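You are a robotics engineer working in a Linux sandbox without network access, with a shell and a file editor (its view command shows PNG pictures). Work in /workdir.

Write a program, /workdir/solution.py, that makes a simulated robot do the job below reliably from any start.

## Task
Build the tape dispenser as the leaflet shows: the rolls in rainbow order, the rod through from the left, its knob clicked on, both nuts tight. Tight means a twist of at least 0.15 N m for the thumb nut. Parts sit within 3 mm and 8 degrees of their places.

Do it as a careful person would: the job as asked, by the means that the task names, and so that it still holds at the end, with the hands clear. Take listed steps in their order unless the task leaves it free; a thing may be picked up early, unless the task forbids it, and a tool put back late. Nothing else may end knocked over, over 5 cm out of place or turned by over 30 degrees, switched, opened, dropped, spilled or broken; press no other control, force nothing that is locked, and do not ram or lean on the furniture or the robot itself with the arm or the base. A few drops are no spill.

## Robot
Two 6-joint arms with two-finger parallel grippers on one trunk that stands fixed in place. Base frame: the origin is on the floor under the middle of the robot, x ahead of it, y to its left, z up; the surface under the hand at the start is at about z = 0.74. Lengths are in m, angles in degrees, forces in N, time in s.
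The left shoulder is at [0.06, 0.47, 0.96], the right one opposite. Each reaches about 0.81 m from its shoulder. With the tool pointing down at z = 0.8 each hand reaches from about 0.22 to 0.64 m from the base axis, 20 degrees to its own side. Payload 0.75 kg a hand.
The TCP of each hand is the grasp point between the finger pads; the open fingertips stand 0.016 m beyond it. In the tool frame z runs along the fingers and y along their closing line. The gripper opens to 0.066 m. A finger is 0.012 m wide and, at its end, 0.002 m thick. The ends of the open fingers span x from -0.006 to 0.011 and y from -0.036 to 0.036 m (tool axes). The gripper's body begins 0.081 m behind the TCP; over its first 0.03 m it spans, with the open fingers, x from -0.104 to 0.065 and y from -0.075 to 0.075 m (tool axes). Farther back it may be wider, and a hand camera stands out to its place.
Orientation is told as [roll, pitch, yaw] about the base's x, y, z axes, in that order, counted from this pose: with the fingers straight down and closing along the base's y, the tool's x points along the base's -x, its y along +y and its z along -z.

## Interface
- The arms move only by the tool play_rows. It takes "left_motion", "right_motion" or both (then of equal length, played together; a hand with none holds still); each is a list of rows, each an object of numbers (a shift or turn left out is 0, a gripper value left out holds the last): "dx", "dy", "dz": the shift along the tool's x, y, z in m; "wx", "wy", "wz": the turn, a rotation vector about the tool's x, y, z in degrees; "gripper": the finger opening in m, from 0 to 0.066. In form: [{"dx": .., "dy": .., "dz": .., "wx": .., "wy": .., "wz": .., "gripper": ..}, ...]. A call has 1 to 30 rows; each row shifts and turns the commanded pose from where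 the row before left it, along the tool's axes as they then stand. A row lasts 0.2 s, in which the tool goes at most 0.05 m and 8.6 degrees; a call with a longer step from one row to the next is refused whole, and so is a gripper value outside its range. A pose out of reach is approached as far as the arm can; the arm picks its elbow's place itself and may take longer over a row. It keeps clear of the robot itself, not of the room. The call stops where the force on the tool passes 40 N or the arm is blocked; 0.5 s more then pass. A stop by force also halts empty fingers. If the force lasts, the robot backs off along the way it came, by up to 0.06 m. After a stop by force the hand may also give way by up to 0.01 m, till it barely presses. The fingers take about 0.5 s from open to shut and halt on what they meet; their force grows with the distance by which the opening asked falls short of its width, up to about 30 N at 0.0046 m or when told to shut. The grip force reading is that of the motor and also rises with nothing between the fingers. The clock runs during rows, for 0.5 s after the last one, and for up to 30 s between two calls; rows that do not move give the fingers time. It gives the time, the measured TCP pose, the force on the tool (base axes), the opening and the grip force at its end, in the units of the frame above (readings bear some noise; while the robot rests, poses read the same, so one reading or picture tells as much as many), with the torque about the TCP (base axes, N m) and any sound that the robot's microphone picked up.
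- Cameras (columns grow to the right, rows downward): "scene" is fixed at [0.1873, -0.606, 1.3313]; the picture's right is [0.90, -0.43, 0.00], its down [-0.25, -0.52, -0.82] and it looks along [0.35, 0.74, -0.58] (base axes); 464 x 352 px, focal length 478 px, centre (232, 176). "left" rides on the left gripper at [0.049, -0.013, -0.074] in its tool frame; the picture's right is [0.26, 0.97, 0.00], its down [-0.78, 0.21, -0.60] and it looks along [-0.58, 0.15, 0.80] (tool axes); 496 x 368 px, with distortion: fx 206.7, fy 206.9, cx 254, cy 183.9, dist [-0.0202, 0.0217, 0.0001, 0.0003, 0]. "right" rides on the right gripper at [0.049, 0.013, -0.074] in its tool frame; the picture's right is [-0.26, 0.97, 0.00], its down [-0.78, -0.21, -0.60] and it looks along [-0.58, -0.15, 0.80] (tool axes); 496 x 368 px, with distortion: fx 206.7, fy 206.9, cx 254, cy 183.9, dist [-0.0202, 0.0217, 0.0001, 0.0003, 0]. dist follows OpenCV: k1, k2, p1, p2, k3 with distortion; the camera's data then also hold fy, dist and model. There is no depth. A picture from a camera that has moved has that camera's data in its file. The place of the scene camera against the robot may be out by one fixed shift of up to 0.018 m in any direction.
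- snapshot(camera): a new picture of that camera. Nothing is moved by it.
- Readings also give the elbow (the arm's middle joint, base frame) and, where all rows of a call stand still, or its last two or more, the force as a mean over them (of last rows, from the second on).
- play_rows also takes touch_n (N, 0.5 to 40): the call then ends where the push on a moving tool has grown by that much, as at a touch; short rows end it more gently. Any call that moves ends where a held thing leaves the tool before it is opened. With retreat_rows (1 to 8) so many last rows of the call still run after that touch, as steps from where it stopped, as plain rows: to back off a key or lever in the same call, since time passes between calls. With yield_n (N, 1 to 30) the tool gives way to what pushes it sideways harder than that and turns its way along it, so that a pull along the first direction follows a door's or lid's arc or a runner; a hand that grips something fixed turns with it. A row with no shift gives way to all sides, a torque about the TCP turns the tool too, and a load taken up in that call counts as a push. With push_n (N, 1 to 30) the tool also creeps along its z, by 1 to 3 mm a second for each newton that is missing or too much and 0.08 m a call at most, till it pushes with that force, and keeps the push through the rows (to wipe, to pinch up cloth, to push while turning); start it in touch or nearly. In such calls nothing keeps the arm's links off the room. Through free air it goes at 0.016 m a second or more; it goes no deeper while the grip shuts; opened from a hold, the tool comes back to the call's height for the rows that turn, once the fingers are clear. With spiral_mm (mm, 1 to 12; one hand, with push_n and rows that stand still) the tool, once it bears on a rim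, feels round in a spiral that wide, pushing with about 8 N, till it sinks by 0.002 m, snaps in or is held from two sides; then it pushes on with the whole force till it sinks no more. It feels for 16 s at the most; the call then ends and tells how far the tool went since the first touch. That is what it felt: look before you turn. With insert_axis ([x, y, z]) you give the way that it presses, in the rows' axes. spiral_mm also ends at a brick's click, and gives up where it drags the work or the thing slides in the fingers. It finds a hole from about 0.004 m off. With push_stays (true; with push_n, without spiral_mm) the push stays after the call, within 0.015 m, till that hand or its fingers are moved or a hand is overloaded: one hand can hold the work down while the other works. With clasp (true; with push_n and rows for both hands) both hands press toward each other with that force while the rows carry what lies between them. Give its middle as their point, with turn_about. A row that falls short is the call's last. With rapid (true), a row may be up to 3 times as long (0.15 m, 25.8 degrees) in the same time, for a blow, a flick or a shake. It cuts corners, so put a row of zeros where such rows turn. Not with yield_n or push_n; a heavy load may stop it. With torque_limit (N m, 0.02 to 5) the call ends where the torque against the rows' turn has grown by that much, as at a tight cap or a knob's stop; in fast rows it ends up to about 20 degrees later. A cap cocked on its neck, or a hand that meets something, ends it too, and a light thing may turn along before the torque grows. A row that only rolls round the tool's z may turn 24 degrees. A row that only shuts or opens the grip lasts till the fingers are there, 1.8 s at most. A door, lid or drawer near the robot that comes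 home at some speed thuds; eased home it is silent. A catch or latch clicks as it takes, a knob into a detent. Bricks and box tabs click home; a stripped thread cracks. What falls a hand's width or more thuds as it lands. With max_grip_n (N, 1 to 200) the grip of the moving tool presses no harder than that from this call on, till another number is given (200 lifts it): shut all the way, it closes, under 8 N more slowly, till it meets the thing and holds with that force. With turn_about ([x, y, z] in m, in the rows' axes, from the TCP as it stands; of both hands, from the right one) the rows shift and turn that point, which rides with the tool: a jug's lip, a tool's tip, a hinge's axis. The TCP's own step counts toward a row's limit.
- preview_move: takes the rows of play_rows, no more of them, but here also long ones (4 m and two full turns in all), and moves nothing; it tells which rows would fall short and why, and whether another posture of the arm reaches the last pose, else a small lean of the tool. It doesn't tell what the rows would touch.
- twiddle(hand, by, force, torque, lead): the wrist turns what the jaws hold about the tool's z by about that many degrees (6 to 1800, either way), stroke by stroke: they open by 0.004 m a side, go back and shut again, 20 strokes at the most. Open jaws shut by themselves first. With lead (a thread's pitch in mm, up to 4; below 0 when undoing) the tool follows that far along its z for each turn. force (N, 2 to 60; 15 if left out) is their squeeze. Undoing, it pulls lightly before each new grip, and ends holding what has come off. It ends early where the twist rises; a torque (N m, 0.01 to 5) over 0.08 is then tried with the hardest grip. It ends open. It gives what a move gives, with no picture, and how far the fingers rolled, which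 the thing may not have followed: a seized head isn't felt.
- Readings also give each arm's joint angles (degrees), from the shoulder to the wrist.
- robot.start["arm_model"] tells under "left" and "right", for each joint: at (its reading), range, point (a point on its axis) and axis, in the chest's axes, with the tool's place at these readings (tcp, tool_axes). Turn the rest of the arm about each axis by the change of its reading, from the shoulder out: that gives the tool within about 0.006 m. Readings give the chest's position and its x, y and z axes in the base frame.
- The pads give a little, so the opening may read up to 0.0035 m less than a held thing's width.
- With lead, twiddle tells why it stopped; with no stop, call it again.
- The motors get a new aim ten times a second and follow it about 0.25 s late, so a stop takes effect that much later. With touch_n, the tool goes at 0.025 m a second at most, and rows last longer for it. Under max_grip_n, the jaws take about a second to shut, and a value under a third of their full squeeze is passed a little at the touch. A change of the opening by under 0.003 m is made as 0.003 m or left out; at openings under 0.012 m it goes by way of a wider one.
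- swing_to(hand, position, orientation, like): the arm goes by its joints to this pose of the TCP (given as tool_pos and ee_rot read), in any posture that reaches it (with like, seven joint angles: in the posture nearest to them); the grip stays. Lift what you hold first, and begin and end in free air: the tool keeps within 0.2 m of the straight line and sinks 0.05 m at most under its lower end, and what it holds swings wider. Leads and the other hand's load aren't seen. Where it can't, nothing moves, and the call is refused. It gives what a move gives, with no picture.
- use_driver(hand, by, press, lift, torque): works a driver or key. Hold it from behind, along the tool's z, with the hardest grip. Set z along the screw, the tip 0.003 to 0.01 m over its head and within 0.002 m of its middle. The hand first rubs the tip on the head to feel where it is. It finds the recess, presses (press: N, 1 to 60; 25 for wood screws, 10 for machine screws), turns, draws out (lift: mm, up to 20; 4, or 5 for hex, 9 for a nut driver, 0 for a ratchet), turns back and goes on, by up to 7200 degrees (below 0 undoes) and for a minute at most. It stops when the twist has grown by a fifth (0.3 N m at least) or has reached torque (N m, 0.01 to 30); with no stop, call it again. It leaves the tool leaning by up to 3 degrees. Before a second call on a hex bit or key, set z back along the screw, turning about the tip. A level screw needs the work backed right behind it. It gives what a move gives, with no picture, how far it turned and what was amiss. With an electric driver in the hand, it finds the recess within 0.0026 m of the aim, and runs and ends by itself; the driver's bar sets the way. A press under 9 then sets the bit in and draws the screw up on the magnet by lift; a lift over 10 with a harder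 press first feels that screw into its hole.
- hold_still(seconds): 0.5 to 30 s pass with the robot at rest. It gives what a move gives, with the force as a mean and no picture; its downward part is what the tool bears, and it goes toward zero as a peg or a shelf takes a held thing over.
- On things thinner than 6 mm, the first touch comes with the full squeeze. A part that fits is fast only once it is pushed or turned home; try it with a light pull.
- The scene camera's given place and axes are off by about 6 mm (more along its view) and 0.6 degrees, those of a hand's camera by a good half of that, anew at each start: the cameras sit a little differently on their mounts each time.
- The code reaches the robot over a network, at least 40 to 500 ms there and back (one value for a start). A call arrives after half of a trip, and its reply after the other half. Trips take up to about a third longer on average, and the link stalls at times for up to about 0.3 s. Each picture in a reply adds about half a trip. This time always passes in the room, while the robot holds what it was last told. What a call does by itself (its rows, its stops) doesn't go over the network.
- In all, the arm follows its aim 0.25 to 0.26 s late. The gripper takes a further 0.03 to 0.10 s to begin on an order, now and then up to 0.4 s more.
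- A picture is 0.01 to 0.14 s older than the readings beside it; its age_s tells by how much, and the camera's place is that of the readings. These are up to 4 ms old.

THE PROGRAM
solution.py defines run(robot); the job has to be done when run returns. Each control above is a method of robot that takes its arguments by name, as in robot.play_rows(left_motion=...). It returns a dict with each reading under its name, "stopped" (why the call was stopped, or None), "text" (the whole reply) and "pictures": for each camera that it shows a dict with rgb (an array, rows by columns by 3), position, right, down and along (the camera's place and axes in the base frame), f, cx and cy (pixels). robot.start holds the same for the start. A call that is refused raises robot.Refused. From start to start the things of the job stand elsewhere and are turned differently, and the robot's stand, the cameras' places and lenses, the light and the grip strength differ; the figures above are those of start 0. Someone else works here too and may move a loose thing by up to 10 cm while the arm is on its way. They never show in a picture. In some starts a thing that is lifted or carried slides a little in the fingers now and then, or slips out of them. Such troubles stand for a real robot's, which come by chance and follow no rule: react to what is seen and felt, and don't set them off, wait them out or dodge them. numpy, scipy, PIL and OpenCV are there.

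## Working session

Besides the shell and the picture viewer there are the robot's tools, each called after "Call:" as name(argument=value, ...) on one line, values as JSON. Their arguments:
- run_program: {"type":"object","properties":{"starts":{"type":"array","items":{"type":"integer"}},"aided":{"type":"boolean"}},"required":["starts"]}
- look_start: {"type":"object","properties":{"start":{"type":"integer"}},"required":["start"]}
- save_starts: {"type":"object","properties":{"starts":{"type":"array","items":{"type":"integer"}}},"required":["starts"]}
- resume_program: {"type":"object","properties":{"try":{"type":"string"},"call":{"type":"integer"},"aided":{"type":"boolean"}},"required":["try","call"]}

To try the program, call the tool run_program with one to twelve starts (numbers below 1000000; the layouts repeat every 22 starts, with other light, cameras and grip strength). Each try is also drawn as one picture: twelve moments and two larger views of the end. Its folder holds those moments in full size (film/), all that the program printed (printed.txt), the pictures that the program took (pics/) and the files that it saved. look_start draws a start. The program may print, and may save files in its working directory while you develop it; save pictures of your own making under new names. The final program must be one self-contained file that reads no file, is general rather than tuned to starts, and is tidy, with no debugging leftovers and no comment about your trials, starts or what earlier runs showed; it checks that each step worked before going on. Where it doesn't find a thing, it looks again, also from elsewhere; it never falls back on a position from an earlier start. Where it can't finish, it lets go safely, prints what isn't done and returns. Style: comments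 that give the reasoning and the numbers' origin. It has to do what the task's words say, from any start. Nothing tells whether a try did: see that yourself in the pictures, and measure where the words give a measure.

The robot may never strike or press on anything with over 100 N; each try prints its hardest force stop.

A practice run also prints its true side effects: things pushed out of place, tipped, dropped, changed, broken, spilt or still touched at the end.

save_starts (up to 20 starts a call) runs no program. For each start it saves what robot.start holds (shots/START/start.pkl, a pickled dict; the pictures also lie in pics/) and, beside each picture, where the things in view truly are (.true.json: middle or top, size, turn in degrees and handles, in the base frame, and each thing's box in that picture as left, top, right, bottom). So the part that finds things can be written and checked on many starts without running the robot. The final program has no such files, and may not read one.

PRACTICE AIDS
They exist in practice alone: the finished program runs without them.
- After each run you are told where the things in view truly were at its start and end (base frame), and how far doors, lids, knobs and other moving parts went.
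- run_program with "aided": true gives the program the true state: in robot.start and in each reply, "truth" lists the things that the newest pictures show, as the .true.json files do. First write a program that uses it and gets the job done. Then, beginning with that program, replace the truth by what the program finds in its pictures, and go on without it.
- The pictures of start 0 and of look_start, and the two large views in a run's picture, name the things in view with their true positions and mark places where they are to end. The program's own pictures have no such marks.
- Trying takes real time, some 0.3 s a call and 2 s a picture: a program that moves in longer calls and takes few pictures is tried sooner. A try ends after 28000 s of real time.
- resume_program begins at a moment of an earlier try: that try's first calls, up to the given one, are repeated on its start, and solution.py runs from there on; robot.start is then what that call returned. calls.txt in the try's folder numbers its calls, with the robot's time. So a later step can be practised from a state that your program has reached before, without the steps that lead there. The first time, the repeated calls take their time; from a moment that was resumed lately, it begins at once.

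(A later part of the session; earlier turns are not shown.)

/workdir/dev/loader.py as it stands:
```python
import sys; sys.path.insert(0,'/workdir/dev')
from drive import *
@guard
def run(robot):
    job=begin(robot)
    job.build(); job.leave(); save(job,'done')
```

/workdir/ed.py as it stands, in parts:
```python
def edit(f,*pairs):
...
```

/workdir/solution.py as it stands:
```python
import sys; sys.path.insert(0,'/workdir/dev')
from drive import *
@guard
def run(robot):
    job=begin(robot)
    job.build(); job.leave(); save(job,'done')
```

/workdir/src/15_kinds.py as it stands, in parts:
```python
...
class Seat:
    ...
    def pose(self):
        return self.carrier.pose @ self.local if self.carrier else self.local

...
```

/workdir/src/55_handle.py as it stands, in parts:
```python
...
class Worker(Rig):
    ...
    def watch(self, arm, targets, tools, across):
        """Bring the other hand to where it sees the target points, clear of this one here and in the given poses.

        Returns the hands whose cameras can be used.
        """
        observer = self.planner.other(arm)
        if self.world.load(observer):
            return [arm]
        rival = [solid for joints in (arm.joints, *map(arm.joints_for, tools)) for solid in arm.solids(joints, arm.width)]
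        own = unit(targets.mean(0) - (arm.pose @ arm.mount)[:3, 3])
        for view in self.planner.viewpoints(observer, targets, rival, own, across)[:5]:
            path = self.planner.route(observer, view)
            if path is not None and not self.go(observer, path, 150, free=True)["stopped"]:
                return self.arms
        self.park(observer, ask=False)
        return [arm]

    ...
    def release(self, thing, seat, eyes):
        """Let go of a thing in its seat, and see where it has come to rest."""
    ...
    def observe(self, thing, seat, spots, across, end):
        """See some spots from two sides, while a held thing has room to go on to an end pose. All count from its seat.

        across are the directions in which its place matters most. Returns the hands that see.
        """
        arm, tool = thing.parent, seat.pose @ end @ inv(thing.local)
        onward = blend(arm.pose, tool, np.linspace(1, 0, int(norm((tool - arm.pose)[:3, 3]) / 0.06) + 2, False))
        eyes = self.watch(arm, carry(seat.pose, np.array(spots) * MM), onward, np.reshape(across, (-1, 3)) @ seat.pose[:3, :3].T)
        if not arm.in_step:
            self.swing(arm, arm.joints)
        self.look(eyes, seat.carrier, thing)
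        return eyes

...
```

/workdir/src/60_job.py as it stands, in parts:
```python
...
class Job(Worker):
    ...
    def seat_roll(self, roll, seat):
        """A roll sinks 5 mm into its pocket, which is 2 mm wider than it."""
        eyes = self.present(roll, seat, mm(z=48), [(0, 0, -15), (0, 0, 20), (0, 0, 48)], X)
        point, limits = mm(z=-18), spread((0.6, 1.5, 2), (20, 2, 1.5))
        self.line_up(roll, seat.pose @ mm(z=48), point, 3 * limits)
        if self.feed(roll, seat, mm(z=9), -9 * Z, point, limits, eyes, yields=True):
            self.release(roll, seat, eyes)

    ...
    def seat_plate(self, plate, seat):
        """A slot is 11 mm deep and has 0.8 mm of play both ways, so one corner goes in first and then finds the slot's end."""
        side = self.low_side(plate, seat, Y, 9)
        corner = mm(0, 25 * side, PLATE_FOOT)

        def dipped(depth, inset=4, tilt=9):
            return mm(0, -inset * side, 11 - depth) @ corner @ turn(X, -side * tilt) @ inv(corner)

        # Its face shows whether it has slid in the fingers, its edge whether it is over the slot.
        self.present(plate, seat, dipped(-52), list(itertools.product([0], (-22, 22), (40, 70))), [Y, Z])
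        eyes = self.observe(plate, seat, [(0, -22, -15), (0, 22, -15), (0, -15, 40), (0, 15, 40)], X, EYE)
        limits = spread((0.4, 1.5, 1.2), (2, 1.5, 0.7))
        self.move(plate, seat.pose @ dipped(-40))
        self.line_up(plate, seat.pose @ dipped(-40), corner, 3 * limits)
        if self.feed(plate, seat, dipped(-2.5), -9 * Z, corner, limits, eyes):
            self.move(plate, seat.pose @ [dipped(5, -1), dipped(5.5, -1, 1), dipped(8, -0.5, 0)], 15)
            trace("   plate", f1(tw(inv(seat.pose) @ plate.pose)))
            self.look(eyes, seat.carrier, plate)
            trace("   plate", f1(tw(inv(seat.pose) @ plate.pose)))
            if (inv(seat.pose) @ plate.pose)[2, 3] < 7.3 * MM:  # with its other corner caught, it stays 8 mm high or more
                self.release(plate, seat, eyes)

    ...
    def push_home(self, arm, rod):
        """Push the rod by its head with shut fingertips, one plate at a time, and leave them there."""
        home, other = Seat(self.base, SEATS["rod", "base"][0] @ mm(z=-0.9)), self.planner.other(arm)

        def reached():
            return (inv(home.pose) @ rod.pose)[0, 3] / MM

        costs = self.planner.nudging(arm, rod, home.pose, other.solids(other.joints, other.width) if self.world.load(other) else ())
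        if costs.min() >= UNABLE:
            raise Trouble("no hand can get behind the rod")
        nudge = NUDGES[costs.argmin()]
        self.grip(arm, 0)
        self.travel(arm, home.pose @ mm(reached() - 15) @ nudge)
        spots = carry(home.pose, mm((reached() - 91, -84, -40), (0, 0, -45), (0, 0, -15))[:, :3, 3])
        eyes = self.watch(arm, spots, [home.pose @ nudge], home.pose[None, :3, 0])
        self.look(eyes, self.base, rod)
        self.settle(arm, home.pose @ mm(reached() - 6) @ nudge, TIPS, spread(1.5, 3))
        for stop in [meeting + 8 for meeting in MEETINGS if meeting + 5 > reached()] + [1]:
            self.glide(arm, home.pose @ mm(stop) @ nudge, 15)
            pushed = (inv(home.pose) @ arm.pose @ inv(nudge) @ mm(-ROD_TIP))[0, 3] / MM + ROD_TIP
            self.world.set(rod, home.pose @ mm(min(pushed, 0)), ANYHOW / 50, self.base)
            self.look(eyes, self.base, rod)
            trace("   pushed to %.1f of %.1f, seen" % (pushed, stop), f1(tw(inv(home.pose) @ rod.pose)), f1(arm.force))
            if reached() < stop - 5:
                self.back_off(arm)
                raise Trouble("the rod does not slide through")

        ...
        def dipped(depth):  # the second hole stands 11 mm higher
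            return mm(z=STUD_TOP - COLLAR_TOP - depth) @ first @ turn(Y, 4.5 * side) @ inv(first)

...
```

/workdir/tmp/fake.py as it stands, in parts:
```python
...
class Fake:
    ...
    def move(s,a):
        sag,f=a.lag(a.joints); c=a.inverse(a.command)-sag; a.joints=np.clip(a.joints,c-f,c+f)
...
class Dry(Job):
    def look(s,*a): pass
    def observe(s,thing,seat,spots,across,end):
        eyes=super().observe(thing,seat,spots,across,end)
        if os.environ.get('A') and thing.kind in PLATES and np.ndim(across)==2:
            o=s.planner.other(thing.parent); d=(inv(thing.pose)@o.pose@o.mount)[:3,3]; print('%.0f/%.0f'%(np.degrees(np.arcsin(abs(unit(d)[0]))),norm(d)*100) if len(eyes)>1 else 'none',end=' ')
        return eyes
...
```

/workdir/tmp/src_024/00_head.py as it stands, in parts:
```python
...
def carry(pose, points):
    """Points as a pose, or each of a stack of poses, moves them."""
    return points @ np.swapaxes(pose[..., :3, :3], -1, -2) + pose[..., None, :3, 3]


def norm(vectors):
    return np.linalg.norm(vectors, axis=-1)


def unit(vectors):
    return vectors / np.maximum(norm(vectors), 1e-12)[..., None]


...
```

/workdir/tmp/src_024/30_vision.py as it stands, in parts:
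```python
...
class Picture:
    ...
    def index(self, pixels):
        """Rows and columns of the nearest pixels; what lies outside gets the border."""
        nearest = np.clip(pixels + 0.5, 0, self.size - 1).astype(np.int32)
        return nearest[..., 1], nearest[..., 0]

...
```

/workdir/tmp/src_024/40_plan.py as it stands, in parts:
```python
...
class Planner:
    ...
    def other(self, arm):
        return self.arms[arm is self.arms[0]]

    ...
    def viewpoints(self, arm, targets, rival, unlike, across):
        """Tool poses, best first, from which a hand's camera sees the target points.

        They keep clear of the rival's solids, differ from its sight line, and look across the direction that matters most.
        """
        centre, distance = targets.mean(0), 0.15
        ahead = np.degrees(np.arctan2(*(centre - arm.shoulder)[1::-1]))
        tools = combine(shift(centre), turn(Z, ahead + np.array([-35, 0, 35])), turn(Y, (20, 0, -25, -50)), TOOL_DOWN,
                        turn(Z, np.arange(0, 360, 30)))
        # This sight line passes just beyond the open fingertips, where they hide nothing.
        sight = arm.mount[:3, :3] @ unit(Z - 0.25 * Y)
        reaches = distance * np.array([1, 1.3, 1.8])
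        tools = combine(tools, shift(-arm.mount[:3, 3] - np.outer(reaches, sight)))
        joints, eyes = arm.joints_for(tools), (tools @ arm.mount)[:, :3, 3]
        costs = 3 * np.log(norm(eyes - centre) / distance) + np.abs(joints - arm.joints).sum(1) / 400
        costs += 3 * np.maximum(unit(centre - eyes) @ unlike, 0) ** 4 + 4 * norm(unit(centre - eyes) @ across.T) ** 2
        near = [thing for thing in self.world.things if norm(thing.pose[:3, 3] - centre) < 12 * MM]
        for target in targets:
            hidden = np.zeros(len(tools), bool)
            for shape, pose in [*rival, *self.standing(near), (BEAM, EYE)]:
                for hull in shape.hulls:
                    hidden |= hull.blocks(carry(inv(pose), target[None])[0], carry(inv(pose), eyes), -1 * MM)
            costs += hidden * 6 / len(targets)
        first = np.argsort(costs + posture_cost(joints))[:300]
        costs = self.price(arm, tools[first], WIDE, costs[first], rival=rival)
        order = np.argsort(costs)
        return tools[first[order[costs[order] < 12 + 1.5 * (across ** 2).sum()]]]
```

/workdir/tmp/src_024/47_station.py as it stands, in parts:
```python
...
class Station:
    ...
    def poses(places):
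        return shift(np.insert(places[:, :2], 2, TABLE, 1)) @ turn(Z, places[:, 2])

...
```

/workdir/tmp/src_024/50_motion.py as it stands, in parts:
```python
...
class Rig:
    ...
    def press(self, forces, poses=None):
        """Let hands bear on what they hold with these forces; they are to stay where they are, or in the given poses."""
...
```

```bash
cd /workdir && V=1 python tmp/fake.py 3 2>&1 | grep -B12 "does not go home" | grep -E "feed|gone|plate \[" | head; grep -n "across" src/*
```

```text
      gone [2.3 2.8 -4.6] [0.0 0.0 0.0]
   feed 1 aim [-0.0 -0.0 0.0] start [-0.3 0.7 0.2]
      gone [1.7 1.9 -6.2] [0.0 0.0 0.0]
   plate [1.2 0.7 4.0 0.1 -0.2 -0.0]
   plate [1.2 0.7 4.0 0.1 -0.2 -0.0]
   feed 0 aim [0.0 0.0 0.0] start [0.1 -0.1 0.6]
      gone [1.0 1.2 -6.5] [0.0 0.0 0.0]
   plate [2.0 2.9 7.6 0.5 -0.6 0.3]
   plate [2.0 2.9 7.6 0.5 -0.6 0.3]
src/10_shapes.py:123:            across = np.cross(tangent[rounded], sight[..., rounded, :])
src/10_shapes.py:124:            lean = np.clip(radius[rounded] / norm(across)[..., None], -1, 1)
src/10_shapes.py:125:            across = unit(across)
src/10_shapes.py:127:                np.sqrt(1 - lean ** 2) * across + lean * np.cross(across, tangent[rounded]))
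src/15_kinds.py:123:    """A plate is fitted held by its faces or across its width. One that has fallen may offer no more than its hole and one edge."""
src/30_vision.py:101:        along, across = dot(dx, dx) - dot(dy, dy), 2 * dot(dx, dy)
src/30_vision.py:102:        strength, angle = np.hypot(along, across) ** 0.5, np.arctan2(across, along) / 2
src/30_vision.py:118:def edges_across(features, pixels, normals, dark, reach):
src/30_vision.py:264:            across = unit(normal) / np.maximum(norm(depths), 0.05)[:, None]
src/30_vision.py:265:            miss = dot(apart, across)
src/30_vision.py:269:            lever = np.c_[across, np.cross(spot, across)]
src/30_vision.py:313:                offsets, strengths = edges_across(picture.features, pixels, normals, thing.shape.edges[rows, 13] > 0, reach)
src/40_plan.py:258:    def viewpoints(self, arm, targets, rival, unlike, across):
src/40_plan.py:261:        They keep clear of the rival's solids, differ from its sight line, and look across the direction that matters most.
src/40_plan.py:273:        costs += 3 * np.maximum(unit(centre - eyes) @ unlike, 0) ** 4 + 4 * norm(unit(centre - eyes) @ across.T) ** 2
src/40_plan.py:284:        return tools[first[order[costs[order] < 12 + 1.5 * (across ** 2).sum()]]]
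src/55_handle.py:90:    def watch(self, arm, targets, tools, across):
src/55_handle.py:100:        for view in self.planner.viewpoints(observer, targets, rival, own, across)[:5]:
src/55_handle.py:159:    def present(self, thing, seat, offset, spots, across=(), end=EYE):
src/55_handle.py:169:            eyes = self.observe(thing, seat, spots, across, end)
src/55_handle.py:174:    def observe(self, thing, seat, spots, across, end):
src/55_handle.py:177:        across are the directions in which its place matters most. Returns the hands that see.
src/55_handle.py:181:        eyes = self.watch(arm, carry(seat.pose, np.array(spots) * MM), onward, np.reshape(across, (-1, 3)) @ seat.pose[:3, :3].T)
src/60_job.py:110:        spots, across = [(-84, 0, 0), (-105, 0, 0), (-150, 0, 0), (-70, -45, -15)], 1.7 * np.array([X, Z])  # from beside it
src/60_job.py:111:        eyes = self.present(rod, seat, mm(RUN_UP["rod"]), spots, across, mm(MEETINGS[1] + 10))
src/60_job.py:116:                eyes = self.observe(rod, seat, spots, across, mm(meetings[-1] + 10))
```

```bash
cd /workdir && sed -n 1,50p src/40_plan.py && python - <<'E'
from ed import edit
edit('40',('    def viewpoints(','        centre, distance = targets'),'''    def viewpoints(self, arm, targets, rival, unlike, frame, aspect):
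        """Tool poses, best first, from which a hand's camera sees the target points.

        They keep clear of the rival's solids, differ from its sight line, and show the wanted aspect of a frame.
        """
''','''        costs += 3 * np.maximum(unit(centre - eyes) @ unlike, 0) ** 4 + 4 * norm(unit(centre - eyes) @ across.T) ** 2
''','''        aslant = ASPECTS[aspect](*(unit(centre - eyes) @ frame[:3, :2]).T)
        costs += 3 * np.maximum(unit(centre - eyes) @ unlike, 0) ** 4 + aslant
''','12 + 1.5 * (across ** 2).sum()','12 + 0.7 * aslant.max()')
s=open('src/40_plan.py').read(); i=s.index('\n\ndef ')
s=s[:i]+'''# The cost of a sight line, from its x and y in a seat's axes.
ASPECTS = {"any": lambda x, y: 0 * x, "edge": lambda x, y: 4 * x ** 2, "face": lambda x, y: 10 * (1 - x ** 2) ** 3,
           "side": lambda x, y: 11.5 * (1 - y ** 2)}
'''+s[i:]
open('src/40_plan.py','w').write(s)
edit('55','''    def watch(self, arm, targets, tools, across):
        """Bring the other hand to where it sees the target points, clear of this one here and in the given poses.
''','''    def watch(self, arm, tools, frame, spots, aspect):
        """Bring the other hand to where it sees some spots (mm) of a frame, clear of this one here and in the given poses.
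''','''        observer = self.planner.other(arm)
''','''        observer, targets = self.planner.other(arm), carry(frame, np.array(spots) * MM)
''','rival, own, across)','rival, own, frame, aspect)','spots, across=(), end=EYE','spots, aspect="any", end=EYE','spots, across, end)\n','spots, aspect, end)\n',
'def observe(self, thing, seat, spots, across, end):','def observe(self, thing, seat, spots, aspect, end=EYE):',
'''All count from its seat.

        across are the directions in which its place matters most. Returns the hands that see.
''','''All count from its seat.

        Returns the hands that see.
''','self.watch(arm, carry(seat.pose, np.array(spots) * MM), onward, np.reshape(across, (-1, 3)) @ seat.pose[:3, :3].T)','self.watch(arm, onward, seat.pose, spots, aspect)')
edit('60','(0, 0, 48)], X)','(0, 0, 48)], "edge")','(40, 70))), [Y, Z])','(40, 70))), "face")','(0, 15, 40)], X, EYE)','(0, 15, 40)], "edge")',
'''        spots, across = [(-84, 0, 0), (-105, 0, 0), (-150, 0, 0), (-70, -45, -15)], 1.7 * np.array([X, Z])  # from beside it
''','''        spots = [(-84, 0, 0), (-105, 0, 0), (-150, 0, 0), (-70, -45, -15)]
''','spots, across, mm','spots, "side", mm',
'''        spots = carry(home.pose, mm((reached() - 91, -84, -40), (0, 0, -45), (0, 0, -15))[:, :3, 3])
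        eyes = self.watch(arm, spots, [home.pose @ nudge], home.pose[None, :3, 0])
''','''        eyes = self.watch(arm, [home.pose @ nudge], home.pose, [(reached() - 91, 0, 0), (-84, 0, 0), (-40, -45, -15)], "edge")
''','''dipped(8, -0.5, 0)], 15)
''','''dipped(8, -0.5, 0)], 15)
            if (inv(seat.pose) @ plate.pose)[2, 3] > 6 * MM:
                self.move(plate, seat.pose @ mm(z=1), 15)
''')
E
A=1 ./dry >/dev/null; cat tmp/o1.txt tmp/o2.txt | cut -c1-150
```

```text
# ---------------------------------------------------------------------------- planning

# The joints' ranges, less a margin. A straighter elbow reads its own friction as a force stop,
# and near a straight wrist the two rolling joints would have to race.
LOWEST = np.array([-60, -70, 38, -150, 10, -168])
HIGHEST = np.array([120, 68.3, 165, 150, 121, 168])
STEEPEST = 58.0  # the hand's body meets the table if the tool leans farther
PLAY = 9 * MM    # the jaws open this much wider than what they are to take
DETOUR = 5.0     # the cost of putting a thing down on the way to take it anew
PARK = np.array([5.0, -25, 120, 0, 80, 0])  # drawn back beside the work, where an arm neither hides nor hinders


def gaps(solids, obstacles, enough):
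    """Least distance, up to enough, from each of a stack of placings of some solids to the obstacles."""
    least = np.full(len(solids[0][1]), enough)
    others = [(hull, inv(pose), carry(pose, hull.centre[None])[0]) for shape, pose in obstacles for hull in shape.hulls]
    for shape, poses in solids:
        for hull in shape.hulls:
            centres = carry(poses, hull.centre[None])
            apart = norm(centres - np.reshape([each[2] for each in others], (-1, 3))) - [each[0].radius for each in others]
            for k in np.flatnonzero(apart.min(0) < hull.radius + enough):
                other, back, _ = others[k]
                near = np.flatnonzero((apart[:, k] < hull.radius + least) & (least > 0))
                near = near[other.parted(hull, back @ poses[near]) < least[near]]
                near = near[hull.parted(other, inv(back @ poses[near])) < least[near]]
                if len(near):
                    least[near] = np.minimum(least[near], other.gap(hull, back @ poses[near]))
    return least


def tilt_of(tools):
    return np.degrees(np.arccos(np.clip(-tools[..., 2, 2], -1, 1)))


def stretch_cost(shoulder, elbow):
    cost = (np.maximum(72 - elbow, 0) / 20) ** 2 + (np.maximum(50 - elbow, 0) / 5) ** 2
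    return np.where((elbow < LOWEST[2]) | (shoulder > HIGHEST[1]), UNABLE, cost)


def posture_cost(joints):
    wrist = (np.maximum(30 - joints[..., 4], 0) / 15) ** 2 + (joints[..., 3] / 110) ** 2 + (joints[..., 5] / 250) ** 2
    outside = ((joints < LOWEST) | (joints > HIGHEST)).any(-1)
    return stretch_cost(joints[..., 1], joints[..., 2]) + wrist + UNABLE * outside


def lean_cost(tools):
    # Jaws that do not close level press the thing on its support, and the lower finger soon meets that.
    return (tilt_of(tools) / 55) ** 2 + (tools[..., 2, 1] / 0.45) ** 2


0 Traceback (most recent call last):
  File "/workdir/tmp/fake.py", line 54, in <module>
    with suppress(Stop): job.build(); print(job.robot.n,'calls %.0fs'%(time.time()-t),end=' '); job.leave()
                         ~~~~~~~~~^^
  File "/workdir/src/60_job.py", line 443, in build
    if not self.step():
           ~~~~~~~~~^^
  File "/workdir/src/60_job.py", line 369, in step
    self.fetch(kind, seats, things)
    ~~~~~~~~~~^^^^^^^^^^^^^^^^^^^^^
  File "/workdir/src/60_job.py", line 356, in fetch
    self.put(thing, place)
    ~~~~~~~~^^^^^^^^^^^^^^
  File "/workdir/src/60_job.py", line 225, in put
    fit(thing, seat)
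    ~~~^^^^^^^^^^^^^
  File "/workdir/src/60_job.py", line 93, in seat_plate
    eyes = self.observe(plate, seat, [(0, -22, -15), (0, 22, -15), (0, -15, 40), (0, 15, 40)], "edge")
TypeError: Dry.observe() missing 1 required positional argument: 'end'
11 Traceback (most recent call last):
  File "/workdir/tmp/fake.py", line 54, in <module>
    with suppress(Stop): job.build(); print(job.robot.n,'calls %.0fs'%(time.time()-t),end=' '); job.leave()
                         ~~~~~~~~~^^
  File "/workdir/src/60_job.py", line 443, in build
    if not self.step():
           ~~~~~~~~~^^
  File "/workdir/src/60_job.py", line 369, in step
    self.fetch(kind, seats, things)
    ~~~~~~~~~~^^^^^^^^^^^^^^^^^^^^^
  File "/workdir/src/60_job.py", line 356, in fetch
    self.put(thing, place)
    ~~~~~~~~^^^^^^^^^^^^^^
  File "/workdir/src/60_job.py", line 225, in put
    fit(thing, seat)
    ~~~^^^^^^^^^^^^^
  File "/workdir/src/60_job.py", line 93, in seat_plate
    eyes = self.observe(plate, seat, [(0, -22, -15), (0, 22, -15), (0, -15, 40), (0, 15, 40)], "edge")
TypeError: Dry.observe() missing 1 required positional argument: 'end'
```

```bash
cd /workdir && sed -i "s/def observe(s,thing,seat,spots,across,end):/def observe(s,thing,seat,spots,across,end=EYE):/; s/np.ndim(across)==2/across=='face'/" tmp/fake.py && A=1 ./dry >/dev/null; cat tmp/o1.txt tmp/o2.txt | cut -c1-150; R=024 W=200 ./p 51 140 210 | grep -v "^ " | tail -22;  R=024 W=200 ./p 43 60 75; R=024 W=200 ./p 81 872 886
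```

```text
0 70/27 72/27 72/27 71/27 71/26 69/27 71/27 538 calls 27s The dispenser is built.
1 72/15 70/26 69/27 69/27 61/19 31/27 74/27 71/27 565 calls 40s The dispenser is built.
2 69/27 72/27 72/27 72/27 71/26 69/26 71/27 554 calls 42s The dispenser is built.
3 63/19 62/19 70/27 50/27 69/27 57/19 69/27 553 calls 37s The dispenser is built.
4 26/27 28/27 69/27 66/19 71/27 71/26 65/19 72/27 572 calls 45s The dispenser is built.
5 70/27 70/27 70/27 70/27 70/27 70/27 70/27 595 calls 37s The dispenser is built.
6 66/19 53/19 64/26 65/27 75/26 66/27 76/26 75/27 537 calls 41s The dispenser is built.
7 69/19 68/19 63/27 69/27 72/27 64/27 70/27 550 calls 37s The dispenser is built.
8 65/26 63/26 63/27 65/27 64/27 56/27 72/27 Looking again: a nut is nowhere to be seen
Looking again: a nut is nowhere to be seen
Looking again: a nut is nowhere to be seen
9 58/19 69/27 69/27 55/27 69/26 62/27 56/26 519 calls 30s The dispenser is built.
10 69/27 65/26 75/27 74/27 74/27 69/27 74/27 558 calls 40s The dispenser is built.
11 69/27 75/27 75/27 75/27 67/27 68/27 69/26 557 calls 36s The dispenser is built.
12 70/27 70/27 65/19 70/26 70/27 72/27 70/27 519 calls 36s The dispenser is built.
13 74/27 73/27 70/27 74/27 66/27 74/26 75/27 533 calls 40s The dispenser is built.
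14 59/19 69/26 69/27 56/27 57/26 43/26 66/27 57/27 551 calls 40s The dispenser is built.
15 68/19 73/27 64/27 70/27 63/27 68/27 66/26 541 calls 45s The dispenser is built.
16 73/15 70/19 67/19 70/27 72/27 69/27 72/27 567 calls 41s The dispenser is built.
17 71/27 70/27 70/27 70/27 70/26 70/27 70/26 561 calls 38s The dispenser is built.
18 62/19 60/19 69/26 53/27 69/27 56/19 54/27 542 calls 35s The dispenser is built.
19 68/27 68/27 68/27 68/27 68/27 69/27 69/26 602 calls 31s The dispenser is built.
20 70/27 69/26 72/27 73/27 71/27 76/26 72/27 524 calls 32s The dispenser is built.
21 49/19 69/19 66/19 72/26 66/26 69/27 73/27 574 calls 46s The dispenser is built.
#165 feed 1 aim [-0.0 -0.0 0.0] start [0.2 -0.2 1.3]
#168 see lr base 0.92/681 d0.3,0.1 | blue ro 0.85/71 d0.7,0.3
#168 gone [0.8 1.6 -5.3] [-5.0 9.9 5.8]
#171 feed 2 aim [0.1 0.8 0.0] start [0.3 -0.6 1.3]
#174 see lr base 0.88/670 d0.2,0.0 | blue ro 0.81/69 d0.5,0.7
#174 gone [0.8 0.0 -7.0] [-9.5 15.9 6.6]
#179 see lr base 0.87/955 d0.2,0.1 | blue ro 0.77/81 d0.8,0.2 > d1.8,1.4 | violet 0.85/102 d0.5,0.9 | green r 0.91/66 d0.4,1.0
#179 rests blue roll [1.3 -0.3 1.0 -4.4 -1.3 0.5]
#179 == STATE t=356 cpu=74 mem=273
#179 fetch yellow roll left 1.4 lean 22 to base [-13.0 24.0 31.0]
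#182 see l roll ra 0.96/139 d0.7,0.2 | yellow 0.71/59 d0.6,1.8 > d0.6,1.8
#188 grip yellow roll [0.0 -0.3 0.8 0.4 -0.0 0.2] width 40.6 of 42
#194 see lr base 0.90/596 d0.4,0.1 | yellow 0.78/116 d0.5,0.7 > d0.5,0.7
#197 see lr base 0.87/573 d0.2,0.1 | yellow 0.80/115 d0.3,0.4
#198 feed 0 aim [0.0 0.0 0.0] start [0.0 -0.9 0.5]
#201 see lr base 0.83/576 d0.3,0.1 | yellow 0.81/103 d0.2,1.0
#201 gone [-0.6 -0.7 -8.1] [1.5 -0.9 5.3]
#206 see lr base 0.85/773 d0.1,0.1 | yellow 0.91/120 d0.7,0.2 | green r 0.84/98 d0.3,0.7
#206 rests yellow roll [-0.7 -0.1 -0.1 -0.0 -0.2 0.1]
#206 == STATE t=404 cpu=77 mem=273
Looking again: a roll is nowhere to be seen
#206 == STATE trouble t=404 cpu=77 mem=273
#62 see r base 0.98/299 d0.1,0.3
#62 rests base [0.1 -0.0 0.0 0.0 -0.0 0.3]
#62 fetch orange roll left 9.1 lean 34 to base [39.0 24.0 31.0]
#64 see l orange 0.98/47 d0.2,0.5
#70 grip orange roll [0.8 0.4 -0.2 -0.0 -0.4 -0.2] width 0.0 of 42
Looking again: the jaws did not close on the orange roll as they should
#73 == STATE trouble t=193 cpu=50 mem=234
#872 LOW nut 0.45/38 [-1.0 0.3 -0.0 -0.0 -0.0 -0.2]
#872 LOW nut 0.50/0 [-1.0 0.2 0.0 -0.1 -0.2 -0.2]
#872 see r nut 0.45/38 d1.0,0.0 > d1.0,0.2
#872 nut [0.0 -0.0 0.0]
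#872 == STATE t=1737 cpu=128 mem=275
#872 fetch nut right 0.0 lean 4 to base [70.0 -42.0 47.5]
#876 see r nut 1.00/31 d0.3,0.1
#882 grip nut [-0.1 0.1 -0.8 0.5 -0.0 0.3] width 0.0 of 24
Looking again: the jaws did not close on the nut as they should
#885 == STATE trouble t=1763 cpu=129 mem=275
```

```bash
cd /workdir && cp -r src tmp/src_025 && cp dev/loader.py solution.py && cat tmp/limit
df -h /workdir | tail -1
```

```text
8
/dev/vda        252G   16G   66G  20% /
```

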